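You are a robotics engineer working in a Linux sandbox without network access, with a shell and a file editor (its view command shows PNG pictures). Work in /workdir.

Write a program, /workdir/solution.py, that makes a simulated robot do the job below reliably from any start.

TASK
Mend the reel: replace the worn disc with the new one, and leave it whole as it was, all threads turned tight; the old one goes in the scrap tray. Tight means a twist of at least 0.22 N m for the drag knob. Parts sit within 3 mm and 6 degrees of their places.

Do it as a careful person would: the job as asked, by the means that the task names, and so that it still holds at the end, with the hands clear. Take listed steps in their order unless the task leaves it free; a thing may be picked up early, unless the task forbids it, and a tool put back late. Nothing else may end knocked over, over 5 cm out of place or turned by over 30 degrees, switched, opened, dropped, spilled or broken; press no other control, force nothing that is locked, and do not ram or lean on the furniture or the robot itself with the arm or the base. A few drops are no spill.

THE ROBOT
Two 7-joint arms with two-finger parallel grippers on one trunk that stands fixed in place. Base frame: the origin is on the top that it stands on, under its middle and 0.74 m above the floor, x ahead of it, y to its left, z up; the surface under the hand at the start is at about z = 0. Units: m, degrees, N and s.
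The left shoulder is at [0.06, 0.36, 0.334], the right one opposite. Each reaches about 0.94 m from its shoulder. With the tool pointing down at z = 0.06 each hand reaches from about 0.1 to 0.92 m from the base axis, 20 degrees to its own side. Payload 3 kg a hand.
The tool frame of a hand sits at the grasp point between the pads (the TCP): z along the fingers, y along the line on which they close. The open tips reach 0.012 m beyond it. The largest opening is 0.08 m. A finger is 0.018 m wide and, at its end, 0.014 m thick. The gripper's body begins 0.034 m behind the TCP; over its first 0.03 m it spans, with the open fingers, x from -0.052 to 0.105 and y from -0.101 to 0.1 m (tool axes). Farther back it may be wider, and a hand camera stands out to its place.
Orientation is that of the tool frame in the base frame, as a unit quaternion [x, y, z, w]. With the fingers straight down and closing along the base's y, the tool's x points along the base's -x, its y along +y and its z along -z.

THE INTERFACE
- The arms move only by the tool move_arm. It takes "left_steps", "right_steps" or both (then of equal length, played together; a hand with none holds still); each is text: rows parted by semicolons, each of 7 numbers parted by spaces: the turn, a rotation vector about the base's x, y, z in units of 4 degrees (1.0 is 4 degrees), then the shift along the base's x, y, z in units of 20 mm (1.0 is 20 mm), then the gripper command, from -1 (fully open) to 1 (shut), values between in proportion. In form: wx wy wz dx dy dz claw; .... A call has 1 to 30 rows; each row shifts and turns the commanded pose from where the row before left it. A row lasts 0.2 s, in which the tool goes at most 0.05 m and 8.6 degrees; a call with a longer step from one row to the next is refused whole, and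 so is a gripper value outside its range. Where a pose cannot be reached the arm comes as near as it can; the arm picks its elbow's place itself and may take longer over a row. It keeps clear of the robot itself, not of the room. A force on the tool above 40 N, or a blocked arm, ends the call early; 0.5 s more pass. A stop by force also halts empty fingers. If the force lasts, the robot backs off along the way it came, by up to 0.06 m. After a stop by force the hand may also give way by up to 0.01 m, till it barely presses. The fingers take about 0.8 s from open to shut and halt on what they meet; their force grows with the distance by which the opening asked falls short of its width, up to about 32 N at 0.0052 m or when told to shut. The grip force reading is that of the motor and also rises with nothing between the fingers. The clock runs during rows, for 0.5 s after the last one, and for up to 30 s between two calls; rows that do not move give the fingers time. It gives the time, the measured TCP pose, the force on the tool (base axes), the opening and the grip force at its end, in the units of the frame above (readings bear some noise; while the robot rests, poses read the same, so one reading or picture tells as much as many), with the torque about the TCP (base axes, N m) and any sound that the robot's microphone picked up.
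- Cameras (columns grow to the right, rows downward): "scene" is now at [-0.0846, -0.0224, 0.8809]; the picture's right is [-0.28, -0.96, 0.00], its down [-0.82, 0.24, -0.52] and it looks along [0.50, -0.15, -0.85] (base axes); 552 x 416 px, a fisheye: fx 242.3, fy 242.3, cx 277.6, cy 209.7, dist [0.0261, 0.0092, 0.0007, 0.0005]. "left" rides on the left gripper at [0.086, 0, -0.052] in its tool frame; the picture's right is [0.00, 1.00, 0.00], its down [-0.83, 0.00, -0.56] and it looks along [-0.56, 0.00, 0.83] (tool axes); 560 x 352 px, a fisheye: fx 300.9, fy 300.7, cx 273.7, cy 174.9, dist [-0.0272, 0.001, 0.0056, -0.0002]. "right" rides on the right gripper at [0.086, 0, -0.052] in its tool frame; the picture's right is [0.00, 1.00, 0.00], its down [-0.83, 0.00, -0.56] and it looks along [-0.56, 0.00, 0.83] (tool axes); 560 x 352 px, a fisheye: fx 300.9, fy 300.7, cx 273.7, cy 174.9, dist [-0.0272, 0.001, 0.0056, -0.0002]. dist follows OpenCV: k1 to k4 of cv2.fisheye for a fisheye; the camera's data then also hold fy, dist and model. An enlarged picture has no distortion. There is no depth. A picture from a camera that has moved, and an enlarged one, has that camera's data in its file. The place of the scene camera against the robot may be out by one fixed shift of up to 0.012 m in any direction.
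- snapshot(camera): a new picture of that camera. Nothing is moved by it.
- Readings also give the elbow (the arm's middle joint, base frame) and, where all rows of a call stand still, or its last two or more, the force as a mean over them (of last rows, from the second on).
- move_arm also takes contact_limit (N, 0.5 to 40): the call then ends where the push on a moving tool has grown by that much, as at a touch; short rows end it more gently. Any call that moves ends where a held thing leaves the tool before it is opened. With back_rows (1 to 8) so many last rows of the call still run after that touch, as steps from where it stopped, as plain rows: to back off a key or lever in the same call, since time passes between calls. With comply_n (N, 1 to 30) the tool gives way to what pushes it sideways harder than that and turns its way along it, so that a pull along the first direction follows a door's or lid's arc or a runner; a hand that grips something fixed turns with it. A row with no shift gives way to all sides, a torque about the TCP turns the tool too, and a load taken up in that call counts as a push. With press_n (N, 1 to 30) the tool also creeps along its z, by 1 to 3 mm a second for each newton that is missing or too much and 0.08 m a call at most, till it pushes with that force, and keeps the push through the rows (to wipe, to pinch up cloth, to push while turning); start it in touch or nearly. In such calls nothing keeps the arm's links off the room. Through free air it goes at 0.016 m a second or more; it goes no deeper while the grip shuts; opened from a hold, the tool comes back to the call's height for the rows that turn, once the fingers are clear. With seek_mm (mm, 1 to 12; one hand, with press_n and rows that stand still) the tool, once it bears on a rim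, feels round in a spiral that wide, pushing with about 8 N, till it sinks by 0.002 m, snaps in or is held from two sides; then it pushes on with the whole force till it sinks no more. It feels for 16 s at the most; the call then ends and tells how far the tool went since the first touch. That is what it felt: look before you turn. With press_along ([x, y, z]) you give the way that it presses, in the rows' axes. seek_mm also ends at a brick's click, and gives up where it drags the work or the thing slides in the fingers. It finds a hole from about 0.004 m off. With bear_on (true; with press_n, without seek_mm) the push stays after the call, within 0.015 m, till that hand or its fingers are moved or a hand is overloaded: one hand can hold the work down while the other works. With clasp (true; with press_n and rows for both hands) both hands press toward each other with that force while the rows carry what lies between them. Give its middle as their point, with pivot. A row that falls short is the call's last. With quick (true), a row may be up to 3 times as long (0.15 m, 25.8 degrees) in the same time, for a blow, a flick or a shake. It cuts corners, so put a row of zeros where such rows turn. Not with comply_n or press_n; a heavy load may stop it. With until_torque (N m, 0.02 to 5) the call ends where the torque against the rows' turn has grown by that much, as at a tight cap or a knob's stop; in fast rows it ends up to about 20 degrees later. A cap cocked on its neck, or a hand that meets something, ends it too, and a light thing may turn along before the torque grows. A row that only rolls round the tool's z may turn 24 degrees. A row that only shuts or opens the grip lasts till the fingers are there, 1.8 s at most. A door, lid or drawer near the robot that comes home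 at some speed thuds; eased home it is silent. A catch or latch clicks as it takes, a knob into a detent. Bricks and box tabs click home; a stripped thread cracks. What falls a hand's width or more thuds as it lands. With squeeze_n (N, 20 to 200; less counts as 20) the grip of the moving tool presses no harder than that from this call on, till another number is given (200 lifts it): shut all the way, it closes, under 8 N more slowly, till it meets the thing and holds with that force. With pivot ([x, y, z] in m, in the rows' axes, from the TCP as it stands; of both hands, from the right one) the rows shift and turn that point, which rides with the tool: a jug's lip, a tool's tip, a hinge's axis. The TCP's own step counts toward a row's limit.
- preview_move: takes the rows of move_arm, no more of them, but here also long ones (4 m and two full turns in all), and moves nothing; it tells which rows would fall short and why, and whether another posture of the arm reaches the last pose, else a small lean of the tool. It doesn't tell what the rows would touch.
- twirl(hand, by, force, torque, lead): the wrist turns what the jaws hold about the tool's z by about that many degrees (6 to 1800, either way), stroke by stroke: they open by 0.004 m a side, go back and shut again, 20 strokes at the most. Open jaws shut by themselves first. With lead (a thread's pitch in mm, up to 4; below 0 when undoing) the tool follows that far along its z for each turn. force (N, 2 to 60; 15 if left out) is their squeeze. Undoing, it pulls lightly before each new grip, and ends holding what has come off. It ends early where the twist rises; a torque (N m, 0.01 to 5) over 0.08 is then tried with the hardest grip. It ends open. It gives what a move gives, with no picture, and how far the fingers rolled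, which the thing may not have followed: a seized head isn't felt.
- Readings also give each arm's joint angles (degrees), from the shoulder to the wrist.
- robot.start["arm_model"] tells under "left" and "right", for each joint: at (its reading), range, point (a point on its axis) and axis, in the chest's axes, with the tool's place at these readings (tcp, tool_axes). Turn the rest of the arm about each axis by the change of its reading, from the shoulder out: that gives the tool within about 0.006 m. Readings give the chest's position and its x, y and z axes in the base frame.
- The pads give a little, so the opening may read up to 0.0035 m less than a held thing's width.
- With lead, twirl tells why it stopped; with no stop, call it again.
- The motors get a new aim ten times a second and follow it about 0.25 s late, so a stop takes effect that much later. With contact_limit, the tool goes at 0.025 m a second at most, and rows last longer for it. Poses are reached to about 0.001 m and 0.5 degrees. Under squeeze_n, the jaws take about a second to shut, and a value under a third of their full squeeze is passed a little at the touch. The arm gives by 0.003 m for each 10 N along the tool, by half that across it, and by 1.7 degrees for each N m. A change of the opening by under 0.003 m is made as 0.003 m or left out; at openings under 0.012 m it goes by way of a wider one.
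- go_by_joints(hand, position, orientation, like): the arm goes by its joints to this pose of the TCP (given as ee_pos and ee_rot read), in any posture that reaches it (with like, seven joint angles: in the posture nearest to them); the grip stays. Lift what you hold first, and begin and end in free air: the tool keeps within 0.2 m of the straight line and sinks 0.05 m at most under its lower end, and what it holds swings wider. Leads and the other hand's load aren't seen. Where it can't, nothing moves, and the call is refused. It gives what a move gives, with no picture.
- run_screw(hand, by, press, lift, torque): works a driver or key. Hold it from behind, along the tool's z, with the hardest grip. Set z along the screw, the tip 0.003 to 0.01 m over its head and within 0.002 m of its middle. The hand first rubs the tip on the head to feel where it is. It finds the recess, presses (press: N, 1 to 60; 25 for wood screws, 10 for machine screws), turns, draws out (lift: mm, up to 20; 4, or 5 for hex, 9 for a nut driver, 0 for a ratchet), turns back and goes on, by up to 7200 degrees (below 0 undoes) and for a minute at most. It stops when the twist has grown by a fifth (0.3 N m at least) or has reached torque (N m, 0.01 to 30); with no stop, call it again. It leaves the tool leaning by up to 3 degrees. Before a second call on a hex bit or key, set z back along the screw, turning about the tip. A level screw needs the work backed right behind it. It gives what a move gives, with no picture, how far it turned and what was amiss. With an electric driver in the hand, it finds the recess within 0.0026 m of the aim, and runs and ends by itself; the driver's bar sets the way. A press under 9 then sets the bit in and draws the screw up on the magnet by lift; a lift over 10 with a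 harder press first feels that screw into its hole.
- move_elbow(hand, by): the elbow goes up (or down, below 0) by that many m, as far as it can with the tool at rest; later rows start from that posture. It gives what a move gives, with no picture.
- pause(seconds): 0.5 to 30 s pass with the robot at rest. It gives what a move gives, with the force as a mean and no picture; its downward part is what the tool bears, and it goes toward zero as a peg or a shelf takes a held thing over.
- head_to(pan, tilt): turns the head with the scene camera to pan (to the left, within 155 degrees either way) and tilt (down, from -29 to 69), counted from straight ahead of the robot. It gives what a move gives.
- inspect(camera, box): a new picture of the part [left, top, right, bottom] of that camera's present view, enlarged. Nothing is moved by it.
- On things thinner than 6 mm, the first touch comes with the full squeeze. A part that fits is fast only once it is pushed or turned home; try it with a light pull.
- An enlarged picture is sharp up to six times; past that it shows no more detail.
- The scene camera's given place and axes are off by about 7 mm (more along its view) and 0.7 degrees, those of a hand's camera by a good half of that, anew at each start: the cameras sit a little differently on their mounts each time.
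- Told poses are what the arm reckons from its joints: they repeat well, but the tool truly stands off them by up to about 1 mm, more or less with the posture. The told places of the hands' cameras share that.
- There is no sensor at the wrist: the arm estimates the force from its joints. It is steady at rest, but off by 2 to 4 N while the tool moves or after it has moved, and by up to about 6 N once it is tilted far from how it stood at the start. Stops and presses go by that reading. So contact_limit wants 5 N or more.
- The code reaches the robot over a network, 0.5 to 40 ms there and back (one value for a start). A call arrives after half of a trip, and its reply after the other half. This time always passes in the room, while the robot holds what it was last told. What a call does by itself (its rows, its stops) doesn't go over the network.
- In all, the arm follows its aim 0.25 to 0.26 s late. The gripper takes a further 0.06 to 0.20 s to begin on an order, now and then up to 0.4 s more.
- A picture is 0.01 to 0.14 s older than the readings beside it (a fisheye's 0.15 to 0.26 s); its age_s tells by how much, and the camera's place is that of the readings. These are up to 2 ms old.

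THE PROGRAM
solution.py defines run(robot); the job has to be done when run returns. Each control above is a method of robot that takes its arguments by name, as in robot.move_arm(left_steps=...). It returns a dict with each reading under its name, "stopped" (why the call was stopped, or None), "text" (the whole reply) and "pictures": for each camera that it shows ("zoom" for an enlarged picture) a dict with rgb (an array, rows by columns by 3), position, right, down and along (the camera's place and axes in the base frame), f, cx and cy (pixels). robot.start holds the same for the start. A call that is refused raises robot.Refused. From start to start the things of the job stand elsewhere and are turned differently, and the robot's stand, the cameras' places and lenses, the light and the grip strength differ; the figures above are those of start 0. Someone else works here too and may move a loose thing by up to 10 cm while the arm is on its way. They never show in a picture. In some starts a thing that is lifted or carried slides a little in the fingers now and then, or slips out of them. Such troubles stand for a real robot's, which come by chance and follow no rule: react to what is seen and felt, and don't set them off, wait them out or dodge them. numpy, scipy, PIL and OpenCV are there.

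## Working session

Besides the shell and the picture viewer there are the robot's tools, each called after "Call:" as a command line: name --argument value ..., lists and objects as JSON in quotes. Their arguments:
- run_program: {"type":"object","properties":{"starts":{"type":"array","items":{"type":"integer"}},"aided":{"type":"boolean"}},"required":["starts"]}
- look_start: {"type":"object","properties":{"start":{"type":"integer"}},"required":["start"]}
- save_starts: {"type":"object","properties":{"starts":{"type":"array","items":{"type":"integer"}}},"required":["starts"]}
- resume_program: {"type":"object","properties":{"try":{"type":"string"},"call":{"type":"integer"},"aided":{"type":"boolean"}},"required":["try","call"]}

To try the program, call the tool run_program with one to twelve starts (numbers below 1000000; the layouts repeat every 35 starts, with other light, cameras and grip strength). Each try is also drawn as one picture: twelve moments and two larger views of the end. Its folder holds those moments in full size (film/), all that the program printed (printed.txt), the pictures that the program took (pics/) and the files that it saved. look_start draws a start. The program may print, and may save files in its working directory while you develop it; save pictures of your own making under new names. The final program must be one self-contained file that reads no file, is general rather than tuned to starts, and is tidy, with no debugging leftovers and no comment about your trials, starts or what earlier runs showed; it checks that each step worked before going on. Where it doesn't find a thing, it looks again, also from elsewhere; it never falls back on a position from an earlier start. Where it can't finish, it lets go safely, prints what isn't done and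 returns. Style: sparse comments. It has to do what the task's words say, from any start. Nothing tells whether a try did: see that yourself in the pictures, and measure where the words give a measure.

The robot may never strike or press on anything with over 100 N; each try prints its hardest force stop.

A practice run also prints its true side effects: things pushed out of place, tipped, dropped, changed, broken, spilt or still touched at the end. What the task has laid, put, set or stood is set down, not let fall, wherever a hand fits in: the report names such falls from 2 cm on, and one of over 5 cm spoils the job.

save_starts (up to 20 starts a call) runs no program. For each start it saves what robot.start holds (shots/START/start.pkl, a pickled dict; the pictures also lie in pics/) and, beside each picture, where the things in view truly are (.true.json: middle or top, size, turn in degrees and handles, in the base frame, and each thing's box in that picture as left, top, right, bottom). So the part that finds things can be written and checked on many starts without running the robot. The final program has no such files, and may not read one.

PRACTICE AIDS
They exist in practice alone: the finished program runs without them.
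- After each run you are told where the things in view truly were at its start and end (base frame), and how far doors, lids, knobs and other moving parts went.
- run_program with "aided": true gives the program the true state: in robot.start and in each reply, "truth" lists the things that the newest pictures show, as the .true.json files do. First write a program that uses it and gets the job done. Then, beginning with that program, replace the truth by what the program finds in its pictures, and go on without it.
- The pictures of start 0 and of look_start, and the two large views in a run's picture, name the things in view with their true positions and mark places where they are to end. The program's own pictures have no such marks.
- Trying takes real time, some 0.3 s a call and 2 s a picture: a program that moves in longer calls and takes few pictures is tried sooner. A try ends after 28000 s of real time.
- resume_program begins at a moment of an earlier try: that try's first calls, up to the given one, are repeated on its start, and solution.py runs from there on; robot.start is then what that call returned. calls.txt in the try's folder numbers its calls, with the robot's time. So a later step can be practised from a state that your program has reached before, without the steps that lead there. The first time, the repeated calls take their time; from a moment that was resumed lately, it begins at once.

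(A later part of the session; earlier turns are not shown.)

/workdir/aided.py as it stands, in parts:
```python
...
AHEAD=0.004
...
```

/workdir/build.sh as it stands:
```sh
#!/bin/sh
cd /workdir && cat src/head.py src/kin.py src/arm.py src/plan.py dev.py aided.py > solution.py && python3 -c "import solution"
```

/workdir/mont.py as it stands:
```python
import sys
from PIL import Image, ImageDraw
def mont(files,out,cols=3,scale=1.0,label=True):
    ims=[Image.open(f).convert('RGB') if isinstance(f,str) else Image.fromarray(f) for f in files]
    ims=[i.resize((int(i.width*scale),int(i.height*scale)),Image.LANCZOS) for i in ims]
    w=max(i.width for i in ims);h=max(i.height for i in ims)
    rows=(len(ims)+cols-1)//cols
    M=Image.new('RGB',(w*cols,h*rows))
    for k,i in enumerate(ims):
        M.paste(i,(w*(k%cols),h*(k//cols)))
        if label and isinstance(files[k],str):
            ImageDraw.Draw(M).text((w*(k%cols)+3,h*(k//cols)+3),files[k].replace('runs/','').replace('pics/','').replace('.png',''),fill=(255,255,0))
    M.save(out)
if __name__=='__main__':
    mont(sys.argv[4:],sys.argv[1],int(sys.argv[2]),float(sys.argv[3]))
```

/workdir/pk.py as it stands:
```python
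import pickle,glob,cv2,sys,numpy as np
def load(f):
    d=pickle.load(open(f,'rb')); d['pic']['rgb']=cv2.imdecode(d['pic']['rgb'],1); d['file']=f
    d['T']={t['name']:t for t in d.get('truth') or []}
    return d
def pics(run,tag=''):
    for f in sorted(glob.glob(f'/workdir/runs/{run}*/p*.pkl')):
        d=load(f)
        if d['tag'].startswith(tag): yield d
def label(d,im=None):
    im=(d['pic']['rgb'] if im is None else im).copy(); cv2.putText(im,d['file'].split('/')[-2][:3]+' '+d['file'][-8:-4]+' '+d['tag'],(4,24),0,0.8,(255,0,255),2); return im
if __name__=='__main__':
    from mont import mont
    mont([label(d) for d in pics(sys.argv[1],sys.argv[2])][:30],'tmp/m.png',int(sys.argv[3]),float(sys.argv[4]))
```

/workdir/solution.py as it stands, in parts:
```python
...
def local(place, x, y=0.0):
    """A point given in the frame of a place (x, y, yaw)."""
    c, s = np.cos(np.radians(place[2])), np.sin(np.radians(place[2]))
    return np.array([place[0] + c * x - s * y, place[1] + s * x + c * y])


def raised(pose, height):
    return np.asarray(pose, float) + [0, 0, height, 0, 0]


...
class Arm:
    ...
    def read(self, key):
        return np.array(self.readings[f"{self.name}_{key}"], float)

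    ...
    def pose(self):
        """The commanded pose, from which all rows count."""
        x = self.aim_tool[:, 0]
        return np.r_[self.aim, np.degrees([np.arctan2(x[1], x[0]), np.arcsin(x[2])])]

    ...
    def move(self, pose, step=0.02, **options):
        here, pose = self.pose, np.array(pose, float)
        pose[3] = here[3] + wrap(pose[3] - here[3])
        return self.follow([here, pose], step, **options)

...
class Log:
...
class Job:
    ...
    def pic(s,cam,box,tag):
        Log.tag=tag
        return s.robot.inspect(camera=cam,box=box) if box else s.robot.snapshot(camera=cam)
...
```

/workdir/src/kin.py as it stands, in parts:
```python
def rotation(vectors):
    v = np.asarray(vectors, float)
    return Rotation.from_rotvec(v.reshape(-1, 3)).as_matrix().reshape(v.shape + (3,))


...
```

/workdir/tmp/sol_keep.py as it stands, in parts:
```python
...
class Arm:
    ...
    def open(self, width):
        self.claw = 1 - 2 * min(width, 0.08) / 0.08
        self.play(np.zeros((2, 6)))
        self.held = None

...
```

View /workdir/tmp/m.png

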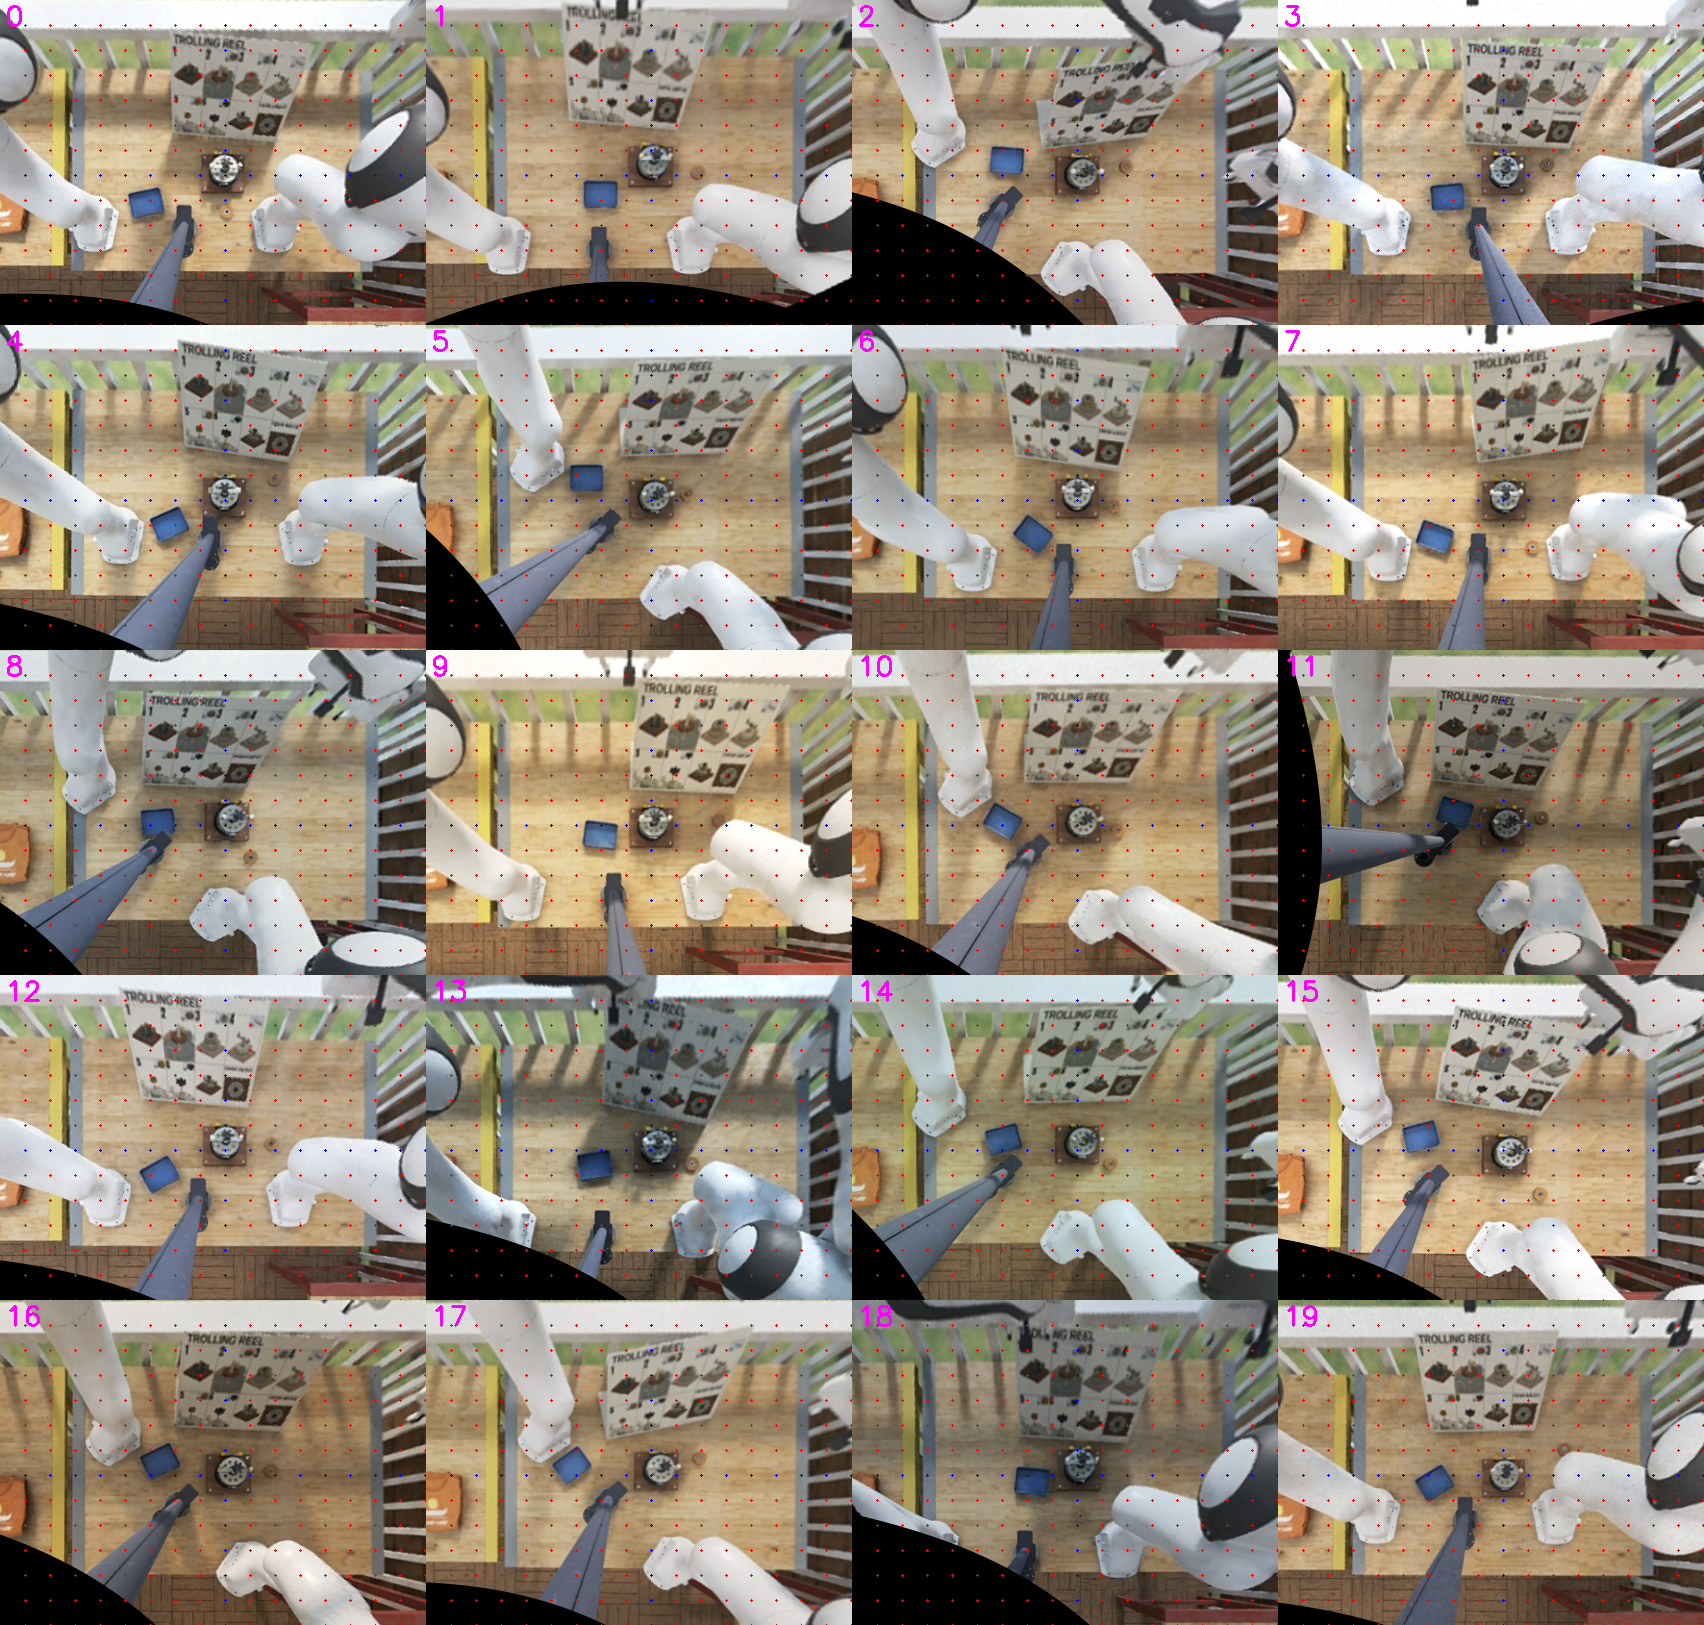

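```bash
cd /workdir
for n in 2 3 5 6 8 9 11 13 14 18; do echo "== $n"; grep "^>> inhand\|MOVED\|RELAY\|strokes" runs/017_start$n/log.txt | python3 -c "
import sys,re
o=[]
for l in sys.stdin:
    m=re.match(r'>> inhand (\w+) (.*?) \[(.*?), (.*?)\] foot (\S+) tilt (\S+)',l)
    if not m: o.append(l.strip()[3:]); continue
    x,y,f,t=map(float,m.groups()[2:]); x-=4*('disc' in m[2])
    if max(abs(x),abs(y),abs(f))>1.3 or t>2: o.append(f'{m[1]} {m[2]} {x:.1f} {y} f{f} t{t}')
print('; '.join(o))
"; done
```

```text
== 2
strokes 10
== 3
strokes 10; gripped worn disc 2.1 -0.4 f-2.2 t0.0; lifted worn disc 2.0 0.1 f-2.2 t1.0; carried worn disc 1.5 0.3 f-2.5 t1.0; carried spool 0.4 0.4 f-4.5 t0.0; jam spool 1.2 0.4 f-4.4 t0.0
== 5
strokes 10; carried drag knob -0.1 -0.4 f-6.1 t0.0
== 6
strokes 10; carried drag knob 0.7 -0.1 f-1.8 t0.0; carried crank -0.9 0.1 f-2.7 t0.0
== 8
strokes 10; carried drag knob 0.4 0.3 f8.9 t0.0; stuck brass collar 1.5 -0.6 f-42.1 t0.0
== 9
strokes 10; gripped worn disc 1.9 0.0 f-1.1 t0.0; lifted worn disc 1.9 0.5 f-1.2 t0.0; carried worn disc 2.0 -0.2 f-1.5 t0.0; MOVED [0.54, 0.1, 225.0] [0.588, 0.119, -43.0]; carried spool -0.7 -0.1 f-2.7 t0.0; jam spool -0.1 -0.5 f-2.3 t0.0
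== 11
strokes 10
== 13
strokes 10; carried drag knob -0.9 0.1 f-7.0 t0.0; gripped crank -0.0 -1.4 f-0.2 t0.0; gripped worn disc 0.2 1.1 f-4.6 t0.0; lifted worn disc 0.0 0.9 f-4.4 t0.0; carried worn disc -0.9 0.2 f-4.7 t0.0; carried spool -0.1 0.3 f-5.0 t0.0; jam spool 0.6 -0.4 f-5.3 t0.0
== 14
strokes 10; lifted drag knob -0.3 0.3 f-1.5 t0.0; carried spool 0.1 -0.2 f-1.4 t0.0; carried crank -0.4 -0.8 f1.4 t0.0
== 18
strokes 10
```

```bash
cd /workdir && for n in 6 18 8; do echo "== $n"; tail -9 runs/017_start$n/log.txt | cut -c1-420; done
```

```text
== 6
#120 move_ l 20r contact_limit=15 t227.4 [0.2698 -0.0492 0.1692] [-179.5 -0.2 -0.2] F[-0.5 -0.4 -2.1] Tz-0.05 o0.0338 g29.9 
      TRUTH line spool [0.27, -0.049, 0.149] y-90.0 t1
#121 inspect camera=left box=[154, 112, 394, 352] 
      TRUTH worn disc [0.27, -0.05, 0.033] y-90.0 t0
>> inhand lifted spool [-0.2, -0.2] foot -0.7 tilt 1 yaw 90 err [-0.2, 0.8, 0.7]
#122 preview_move 19r every row is in reach
#123 move_ l 27r t231.7 [0.4268 0.2176 0.1879] [-164.3 0.2 -0.4] F[0.2 0.4 0.6] Tz0.06 o0.0 g21.2 stopped in row 13 (left hand): the held thing left the tool; the commanded pose is now the measured one
      TRUTH line spool [0.389, 0.188, 0.02] y-121.0 t0; leaflet [0.528, -0.035, 0.133] y-104.0 t0
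>> TROUBLE the spool left the fingers
== 18
>> inhand gripped brass collar [0.4, -0.4] foot -0.3 tilt 0 yaw 90 err [0.4, 0.6, 0.3]
#83 move_ l 10r contact_limit=15 t153.4 [0.3199 -0.1992 0.1435] [179.9 0.1 -0.2] F[-1.9 -3.3 -0.2] Tz-0.17 o0.0201 g28.0 
      TRUTH brass collar [0.32, -0.199, 0.135] y-90.0 t0
#84 inspect camera=left box=[154, 112, 394, 352] 
>> inhand lifted brass collar [-0.1, -0.2] foot 0.5 tilt 0 yaw 90 err [-0.1, 0.8, 0.5]
#85 preview_move 19r every row is in reach
#86 move_ l 24r t159.8 [0.3998 0.0409 0.0769] [135.1 -0.1 -0.2] F[-0.6 -2.5 -0.8] Tz-0.04 o0.0051 g0.2 stopped in row 22 (left hand): the held thing left the tool; the commanded pose is now the measured one
      TRUTH brass collar [0.395, 0.025, 0.005] y-117.0 t0
>> TROUBLE the brass collar left the fingers
== 8
>> lower True
#99 move_ l 3r squeeze_n=30 t193.2 [0.2973 -0.1271 0.101] [-164.9 -0.0 0.2] F[-0.9 -2.6 1.3] Tz0.12 o0.0194 g31.9 stops so far: 6 the hardest at 86 N
#100 inspect camera=left box=[154, 112, 394, 352] 
>> inhand gripped brass collar [0.3, -0.2] foot -0.0 tilt 0 yaw 120 err [0.3, -0.1, 0.0]
#101 move_ l 10r contact_limit=15 t195.4 [0.2976 -0.1272 0.1431] [-164.9 -0.0 0.1] F[-1.4 -1.2 -0.8] Tz-0.23 o0.0 g24.8 stops so far: 6 the hardest at 86 N | stopped in row 10 (left hand): the held thing left the tool; the commanded pose is now the measured one
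      TRUTH brass collar [0.296, -0.127, 0.093] y-54.0 t0
#102 inspect camera=left box=[154, 112, 394, 352] 
>> inhand stuck brass collar [1.5, -0.6] foot -42.1 tilt 0 yaw 111 err [0.0, 0.0, 0.0]
>> TROUBLE lift
```

```bash
cd /workdir
tail -42 runs/017_start14/log.txt | grep -v "^#.* 2r t\|^#.* 3r" | cut -c1-260 | tail -16; for n in 3 9 13; do echo "== $n"; grep -A16 "STAGE worn" runs/017_start$n/log.txt | grep -B3 -A1 ">> lower" | cut -c1-330; done
```

```text
#243 inspect camera=left box=[154, 112, 394, 352] 
>> inhand seated drag knob [-0.2, -0.1] foot 0.4 tilt 0 yaw 0 err [0.0, 0.0, 0.0]
      TRUTH drag knob [0.297, -0.127, 0.115] y-180.0 t0
#245 move_ l 10r until_torque=0.3 t447.2 [0.2963 -0.127 0.1234] [-59.9 0.0 0.0] F[-3.7 3.5 2.7] Tz0.04 o0.0398 g26.2 
      TRUTH drag knob [0.297, -0.127, 0.115] y-60.0 t0
#247 move_ l 11r t451.5 [0.2972 -0.127 0.1231] [-179.1 -0.1 -0.2] F[0.8 1.2 -1.6] Tz-0.07 o0.0537 g0.1 
#249 move_ l 10r until_torque=0.3 t456.3 [0.2959 -0.1263 0.1221] [-60.2 -0.3 -0.3] F[-3.4 3.7 -1.9] Tz-0.08 o0.0398 g22.3 
      TRUTH drag knob [0.297, -0.127, 0.114] y59.0 t0
#251 move_ l 11r t460.6 [0.2969 -0.127 0.123] [-179.3 -0.1 -0.2] F[1.2 1.3 -1.2] Tz0.0 o0.0539 g0.1 
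#253 move_ l 10r until_torque=0.3 t465.1 [0.2962 -0.127 0.1223] [-59.9 -0.2 -0.3] F[-3.7 0.4 -2.1] Tz0.02 o0.0398 g21.7 
      TRUTH drag knob [0.297, -0.127, 0.113] y179.0 t0
#255 move_ l 11r t469.0 [0.2969 -0.1269 0.1217] [-179.3 -0.2 0.1] F[0.4 0.4 -1.5] Tz-0.12 o0.0539 g0.1 
#257 move_ l 10r until_torque=0.3 t474.6 [0.2958 -0.127 0.1211] [0.2 -0.1 -0.2] F[-0.1 1.2 -1.1] Tz0.1 o0.0399 g22.4 stopped in row 8 (left hand): the torque grew by the amount asked; the commanded pose is now the measured one
      TRUTH drag knob [0.297, -0.127, 0.113] y-1.0 t0
#261 move_ l 4r t479.3 [0.2958 -0.1267 0.171] [0.2 0.0 -0.1] F[0.8 0.3 -2.8] Tz-0.08 o0.0539 g0.1 
#262 inspect camera=left box=[144, 40, 404, 300] 
== 3
#145 move_ l 13r t283.7 [0.2207 -0.1035 0.1456] [100.2 34.9 -0.1] F[0.8 1.7 -1.5] Tz0.08 o0.0599 g0.1 stops so far: 2 the hardest at 126 N
#146 inspect camera=left box=[144, 60, 404, 320] 
#147 move_ l 29r contact_limit=8 t290.2 [0.2203 -0.1047 0.0467] [100.3 34.7 0.3] F[-0.5 -0.1 0.0] Tz0.04 o0.0599 g0.0 stops so far: 2 the hardest at 126 N | stopped in row 29 (left hand): the force on the tool changed by as much as was asked; the commanded pose now lies on the row's line as far along as the tool got
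>> lower False
#148 move_ l 3r squeeze_n=30 t291.7 [0.2207 -0.1051 0.0467] [100.4 34.6 0.2] F[0.4 -1.5 -0.2] Tz0.0 o0.0514 g26.8 stops so far: 2 the hardest at 126 N
== 9
#132 move_ l 3r t247.6 [0.2711 -0.1452 0.1451] [-99.9 35.1 0.0] F[0.2 0.4 0.1] Tz0.01 o0.0597 g0.1 
#133 inspect camera=left box=[144, 60, 404, 320] 
#134 move_ l 29r contact_limit=8 t253.9 [0.2703 -0.1456 0.0462] [-100.0 35.0 -0.2] F[-2.7 0.6 0.0] Tz0.2 o0.0594 g0.1 
>> lower True
#135 move_ l 3r squeeze_n=30 t255.3 [0.271 -0.1452 0.0456] [-99.8 34.8 -0.2] F[-1.2 2.6 0.0] Tz0.03 o0.0515 g29.0 
== 13
#138 move_ l 8r t255.7 [0.3205 -0.196 0.1455] [-100.0 35.1 -0.0] F[-0.9 -0.1 1.1] Tz0.05 o0.0598 g0.2 
#139 inspect camera=left box=[144, 60, 404, 320] 
#140 move_ l 29r contact_limit=8 t262.0 [0.3207 -0.1957 0.0492] [-99.9 34.9 0.0] F[-3.1 1.1 2.1] Tz0.15 o0.0596 g0.1 stopped in row 29 (left hand): the force on the tool changed by as much as was asked; the commanded pose now lies on the row's line as far along as the tool got
>> lower False
#141 move_ l 3r squeeze_n=30 t263.5 [0.3206 -0.1957 0.0491] [-99.9 34.9 0.0] F[-3.5 0.9 1.3] Tz0.16 o0.051 g28.0 
```

```bash
cd /workdir && cat > probe.py <<'E'
def run(robot):
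    R=Log(robot); J=Job(R); L=J.left; L.claw=1-2*0.06/0.08
    c=[0.32,-0.2]
    def g(foot,yaw,lean,ahead): return np.r_[local([*c,yaw],-ahead),foot+0.0165,yaw,lean]
    for yaw,lean,ahead in [(-100,35,.004),(-90,35,.004),(-100,35,.008),(-90,45,.002),(-100,45,.002),(-110,45,.002),(-80,45,.002),(-120,45,.002),(-90,40,.003),(-100,40,.003),(-90,42,0),(-90,42,-.003)]:
        L.move(raised(L.pose,0.15-L.pose[2])); L.move(g(0.12,yaw,lean,ahead))
        L.move(g(0.075,yaw,lean,ahead),0.01)
        ok=L.move(g(0.02,yaw,lean,ahead),0.002,contact_limit=8)
        print(yaw,lean,ahead,ok,np.round((L.read('ee_pos')-g(0.028,yaw,lean,ahead)[:3])*1000,1),L.read('ft_force'),L.read('opening'))
        J.pic('left',None,f'{yaw} {lean} {ahead}')
E
./build.sh; cat probe.py >> solution.py
```

```text
(no output)
```

Call:
resume_program --try "017_start13" --call 138 --aided true

```text
start 13: the program ran to its end; ended at 380 s after 60 calls; force stops 0; side effects: none; picture: runs/018_start13/film.png
truly, at the start (base frame, m): new disc middle [0.273, -0.346, 0.005], turned -172.0 degrees; line spool middle [0.32, -0.2, 0.058], turned -90.0 degrees; reel crank middle [0.32, -0.2, 0.091], turned -90.0 degrees; brass collar middle [0.32, -0.2, 0.092], turned -90.0 degrees; drag knob middle [0.32, -0.2, 0.109], turned -90.0 degrees; scrap top [0.264, 0.033, 0.004], turned -81.0 degrees; leaflet middle [0.562, -0.218, 0.133], turned -102.0 degrees; scrap tray middle [0.264, 0.033, 0.011], turned -81.0 degrees
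truly, at the end (base frame, m): new disc middle [0.273, -0.346, 0.005], turned -172.0 degrees; line spool middle [0.42, -0.02, 0.02], turned -90.0 degrees; reel crank middle [0.541, 0.14, 0.013], turned -90.0 degrees; drag knob middle [0.161, -0.14, 0.012], turned 135.0 degrees; worn disc middle [0.32, -0.2, 0.033], turned -90.0 degrees; scrap top [0.264, 0.033, 0.004], turned -81.0 degrees; leaflet middle [0.562, -0.218, 0.133], turned -102.0 degrees; scrap tray middle [0.264, 0.033, 0.011], turned -81.0 degrees
-100 35 0.004 False [-0.4  0.3  3.5] [-1.1  2.1  1. ] 0.0596
-90 35 0.004 False [ 0.5  0.  -1.6] [-1.3  0.5  2.9] 0.0598
-100 35 0.008 False [-1.   0.5 -1.2] [-2.8  2.5  2.2] 0.0596
-90 45 0.002 False [ 0.9  0.4 -1.5] [-0.4  1.7  2.6] 0.0596
-100 45 0.002 False [-0.1 -0.2  8.2] [-4.1  3.6  2.8] 0.0594
-110 45 0.002 False [ 0.  -1.3  9.5] [-3.1 -1.6  1.9] 0.0596
-80 45 0.002 False [1.3 1.3 5.3] [2.6 2.6 3.1] 0.0594
-120 45 0.002 False [-0.9 -1.4  8.1] [-2.2  0.7  2.1] 0.0598
-90 40 0.003 False [ 0.1  0.3 -1.7] [-0.6  0.5  2.9] 0.0598
-100 40 0.003 False [0.2 0.2 5.5] [-2.8  2.1  2.5] 0.0596
-90 42 0 False [ 1.1  0.6 -1.9] [-1.1  1.3  1.9] 0.0596
-90 42 -0.003 False [ 0.  -0.1 -1.9] [-1.4  2.2  2.6] 0.0596
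```

```bash
cd /workdir
python3 - <<'E'
import pk,numpy as np
from mont import mont
ims=[]
for n in (3,9,11,13,14):
    for t in ('table drag','table brass','table crank','table spool','table new','calib'):
        l=list(pk.pics(f'017_start{n}/',t)) if 0 else [d for d in pk.pics(f'017_start{n}',t) if f'start{n}/' in d['file']]
        ims.append(l[0]['pic']['rgb'] if l else np.zeros((560,560,3),np.uint8))
mont(ims,'tmp/m.png',6,0.52)
E
```

```text
(no output)
```

View /workdir/tmp/m.png

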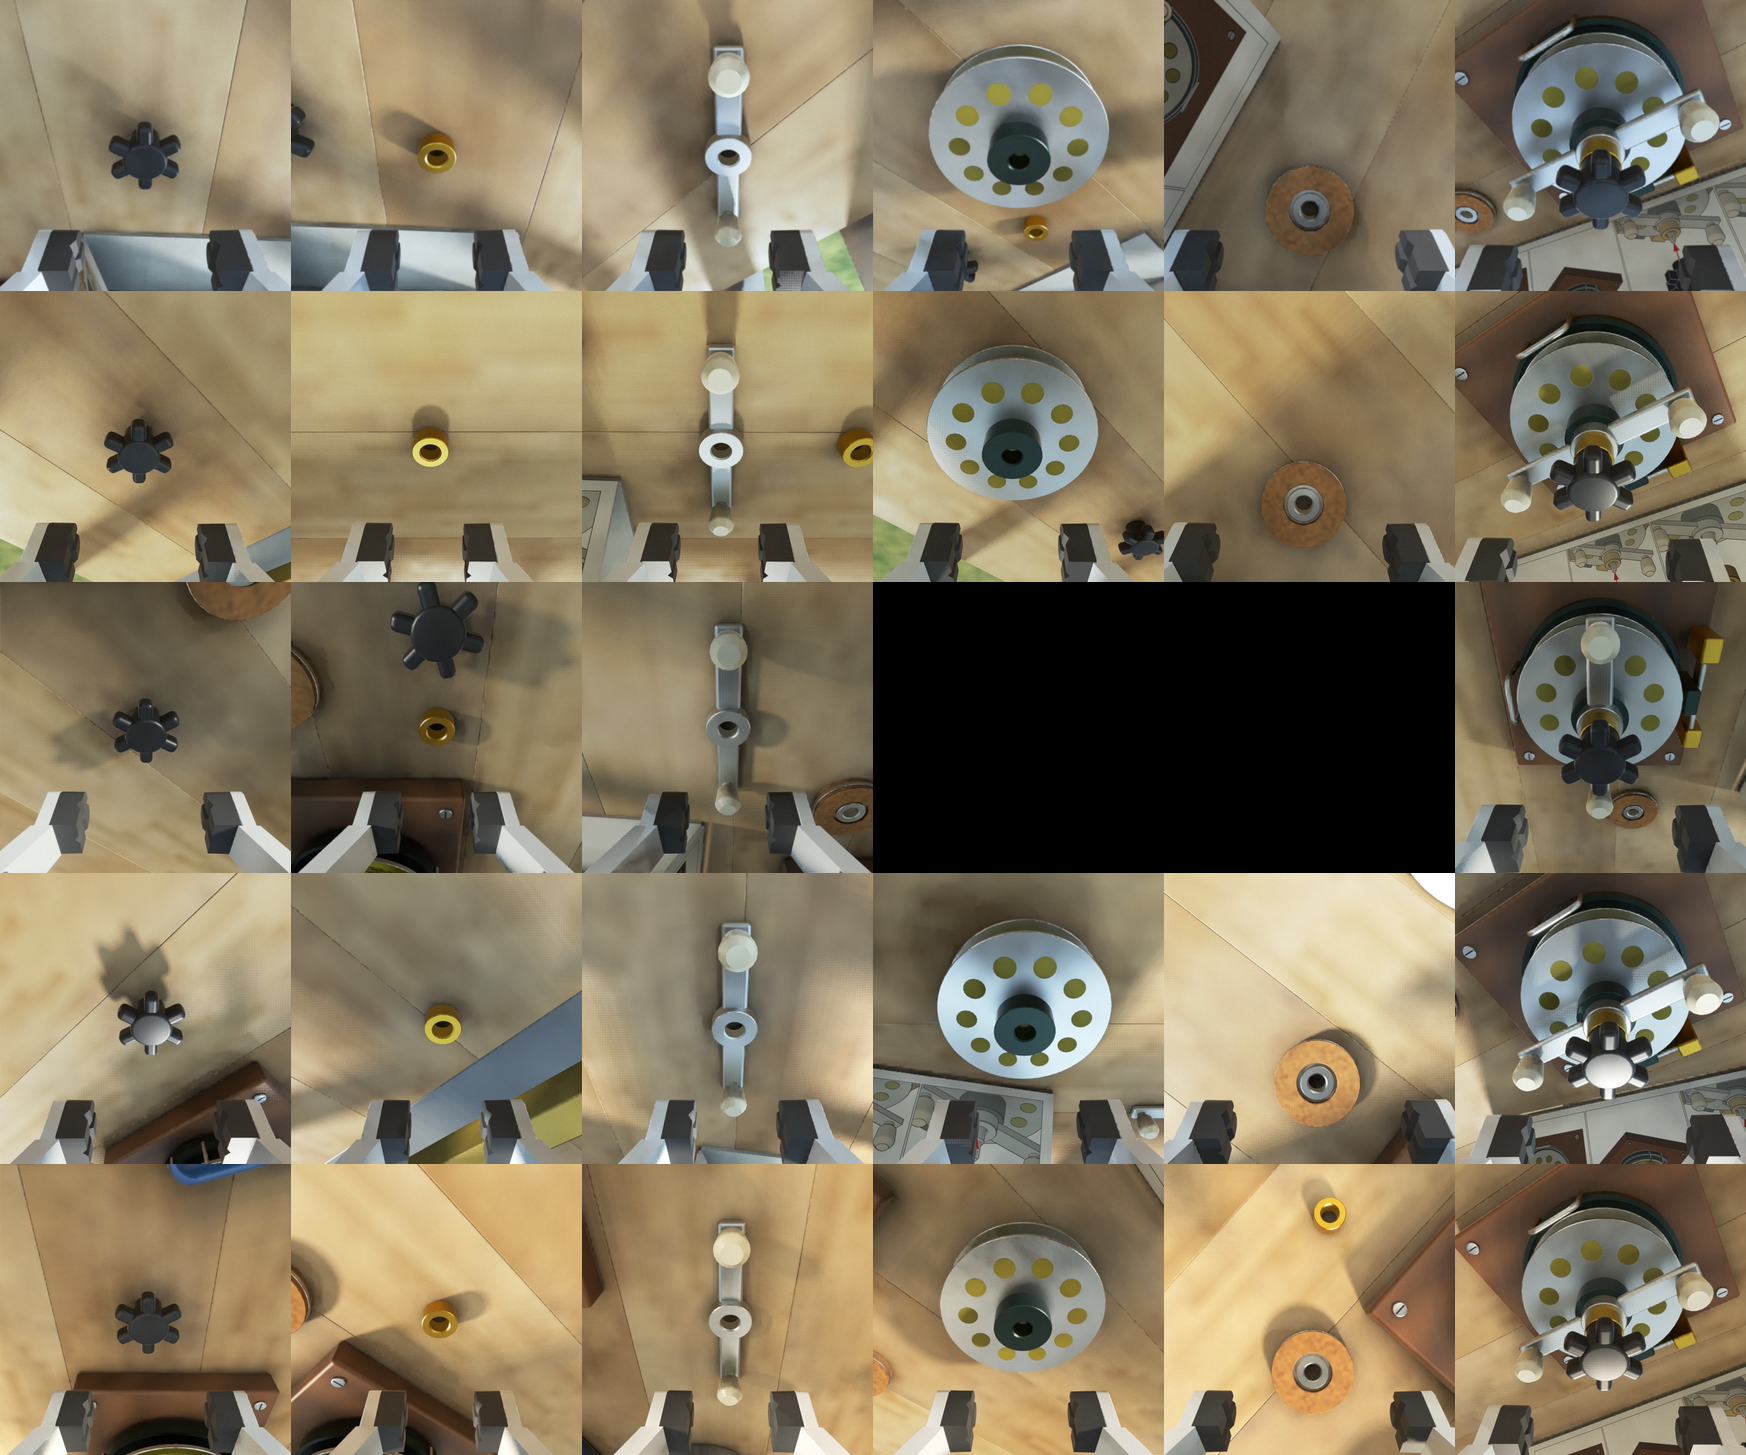

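```bash
cd /workdir && cat > src/see.py <<'E'
def ring(radius, z, count=32, x=0.0, y=0.0):
    """Edge samples (point and direction) of a level circle."""
    c, s = np.cos(np.arange(count) * 2 * np.pi / count), np.sin(np.arange(count) * 2 * np.pi / count)
    return np.c_[x + radius * c, y + radius * s, z + 0 * c, -s, c, 0 * c]


def line(a, b, count):
    along = np.subtract(b, a)
    return np.c_[np.linspace(a, b, 2 * count + 1)[1::2], np.tile(along / np.linalg.norm(along), (count, 1))]


def around(count, *edges):
    """The edges, repeated evenly round the upright axis."""
    turns = rotation(np.outer(np.arange(count), [0, 0, 2 * np.pi / count]))
    return (np.concatenate(edges).reshape(-1, 3) @ turns).reshape(-1, 6)


def frames(places):
    tilt, yaw = np.radians(places[..., [4, 5, 5]]) * [1, 1, 0], np.radians(places[..., 2:3]) * [0, 0, 1]
    return rotation(tilt) @ rotation(yaw)


class View:
    """An enlarged picture. Pixel positions and directions are complex numbers."""

    def __init__(self, picture, mount=np.zeros(6)):
        self.picture = picture
        self.colour = np.log(cv2.GaussianBlur(np.float32(picture["rgb"]), (0, 0), 0.7) + 20)
        across, down = (cv2.Sobel(self.colour, -1, *order, scale=1 / 8) for order in ((1, 0), (0, 1)))
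        self.tensor = np.dstack([(across ** 2 - down ** 2).sum(2), 2 * (across * down).sum(2),
                                 (across ** 2 + down ** 2).sum(2)])
        self.remount(mount)

    def remount(self, mount):
        told = np.array([self.picture[key] for key in ("right", "down", "along")]).T
        self.position, self.axes = self.picture["position"] + told @ mount[:3], told @ rotation(mount[3:])

    def pixel(self, place):
        """The size of a pixel at that place."""
        return np.linalg.norm(place[[0, 1, 3]] - self.position) / self.picture["f"]

    def project(self, points, places=np.zeros(6)):
        turn, shift = self.axes.T @ frames(places), (places[..., [0, 1, 3]] - self.position) @ self.axes
        x, y, z = np.moveaxis(np.tensordot(np.float32(turn), np.float32(points).T, 1) + np.float32(shift)[..., None], -2, 0)
        scale = self.picture["f"] / np.maximum(z, 0.001)
        return (self.picture["cx"] + x * scale) + 1j * (self.picture["cy"] + y * scale)

    def outline(self, edges, places):
        """Where the edge samples fall in the picture, and their normals."""
        at, ahead = np.split(self.project(np.r_[edges[:, :3], edges[:, :3] + 0.001 * edges[:, 3:]], places), 2, -1)
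        return at, 1j * (ahead - at) / (np.abs(ahead - at) + 1e-6)

    def edge_map(self, blur):
        tensor = cv2.GaussianBlur(self.tensor, (0, 0), blur) * (1 + blur)
        return tensor[..., :2] / (tensor[..., 2:] + 0.04 * np.sqrt(tensor[..., 2:]) + 1e-4)


def sample(image, at):
    return cv2.remap(image, np.float32(at.real), np.float32(at.imag), cv2.INTER_LINEAR)


def edge_strength(edge_map, at, normal):
    """From 1 on a strong edge that runs as expected, to -1 on one that crosses it."""
    found, expected = sample(edge_map, at), normal * normal
    return found[..., 0] * expected.real + found[..., 1] * expected.imag


def snap(views, edges, place, play, mount_play=np.zeros(6)):
    """Fits the place, and if it has play the camera's mount, to the nearest edges."""
    def unpack(x):
        change = np.zeros(12)
        change[free] = x * spread[free]
        for view in views if mount_play.any() else []:
            view.remount(change[6:])
        return place + change[:6], change[6:]

    def misfit(x):
        moved = unpack(x)[0]
        return np.concatenate([((view.project(edges[:, :3], moved) - target) * weight).real
                               for view, (target, weight) in zip(views, targets)] + [0.3 * x])

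    spread = np.r_[play, mount_play]
    free = spread > 0
    x, maps = np.zeros(free.sum()), [view.edge_map(0.5) for view in views]
    for reach in (5, 4, 3, 2):
        targets, steps = [], np.linspace(-reach, reach, 41)
        for view, edge_map in zip(views, maps):
            at, normal = view.outline(edges, unpack(x)[0])
            strength = edge_strength(edge_map, at[:, None] + steps * normal[:, None], normal[:, None])
            targets.append((at + steps[strength.argmax(1)] * normal, np.maximum(strength.max(1), 0) * normal.conj()))
        x = least_squares(misfit, x, loss="cauchy", f_scale=reach / 5).x
    return unpack(x)
E
cat > t_v0.py <<'E'
import pk,numpy as np,cv2,glob,os,time,sys
from mont import mont
exec(open('/workdir/src/head.py').read()+open('/workdir/src/kin.py').read()+open('/workdir/src/see.py').read())
def load(run,tag=''):
    return [d for d in (pk.load(f) for f in sorted(glob.glob(f'/workdir/runs/{run}/p*.pkl'))) if d['tag'].startswith(tag)]
def draw(v,edges,place,im=None,col=(255,0,255)):
    im=v.picture['rgb'].copy() if im is None else im
    at,n=v.outline(edges,place)
    for a,b in zip(at,n):
        p,q=a+2j*b,a-2j*b
        if abs(a)<3000: cv2.line(im,(int(p.real*16),int(p.imag*16)),(int(q.real*16),int(q.imag*16)),col,1,cv2.LINE_AA,4)
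    return im
def ortho(v,place,z,half,n=400):
    a=np.linspace(-half,half,n); X,Y=np.meshgrid(a,-a)
    return sample(v.picture['rgb'],v.project(np.c_[X.ravel(),Y.ravel(),0*X.ravel()+z],place).reshape(n,n))
def tplace(t): return np.array([*t['centre'][:2],t['yaw'],t['foot_top_z'][0],0,0.])
RUNS=['012_start1']+[f'017_start{n}' for n in (2,3,5,6,8,9,11,13,14,18)]
E
python3 - <<'E'
exec(open('t_v0.py').read())
ims=[]
for run in ('017_start9','017_start14'):
  D=load(run)
  for tag,name,z,half in (('calib','drag knob',.021,.03),('carried brass','brass collar',.011,.015),('table crank','reel crank',.007,.065),('gripped spool','line spool',.026,.06),('gripped new','new disc',.01,.03),('carried worn','worn disc',.01,.03)):
    d=[d for d in D if d['tag'].startswith(tag)][0]; v=View(d['pic']); im=ortho(v,tplace(d['T'][name]),z,half,480)
    for k in np.arange(-0.06,0.061,0.005):
        p=int(round((k+half)/2/half*479)); cv2.line(im,(p,0),(p,14 if round(k*200)%2==0 else 7),(255,0,0),1); cv2.line(im,(0,p),(14 if round(k*200)%2==0 else 7,p),(255,0,0),1)
    ims.append(im)
mont(ims[:6],'tmp/m.png',3,1.15)
print(d['T']['worn disc'], d['pic'].keys())
E
```

```text
{'name': 'worn disc', 'centre': [0.114, 0.08, 0.019], 'size': [0.054, 0.054, 0.01], 'yaw': -1.0, 'tilt': 0, 'foot_top_z': [0.014, 0.024]} dict_keys(['position', 'right', 'down', 'along', 'f', 'cx', 'cy', 'age_s', 'rgb'])
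```

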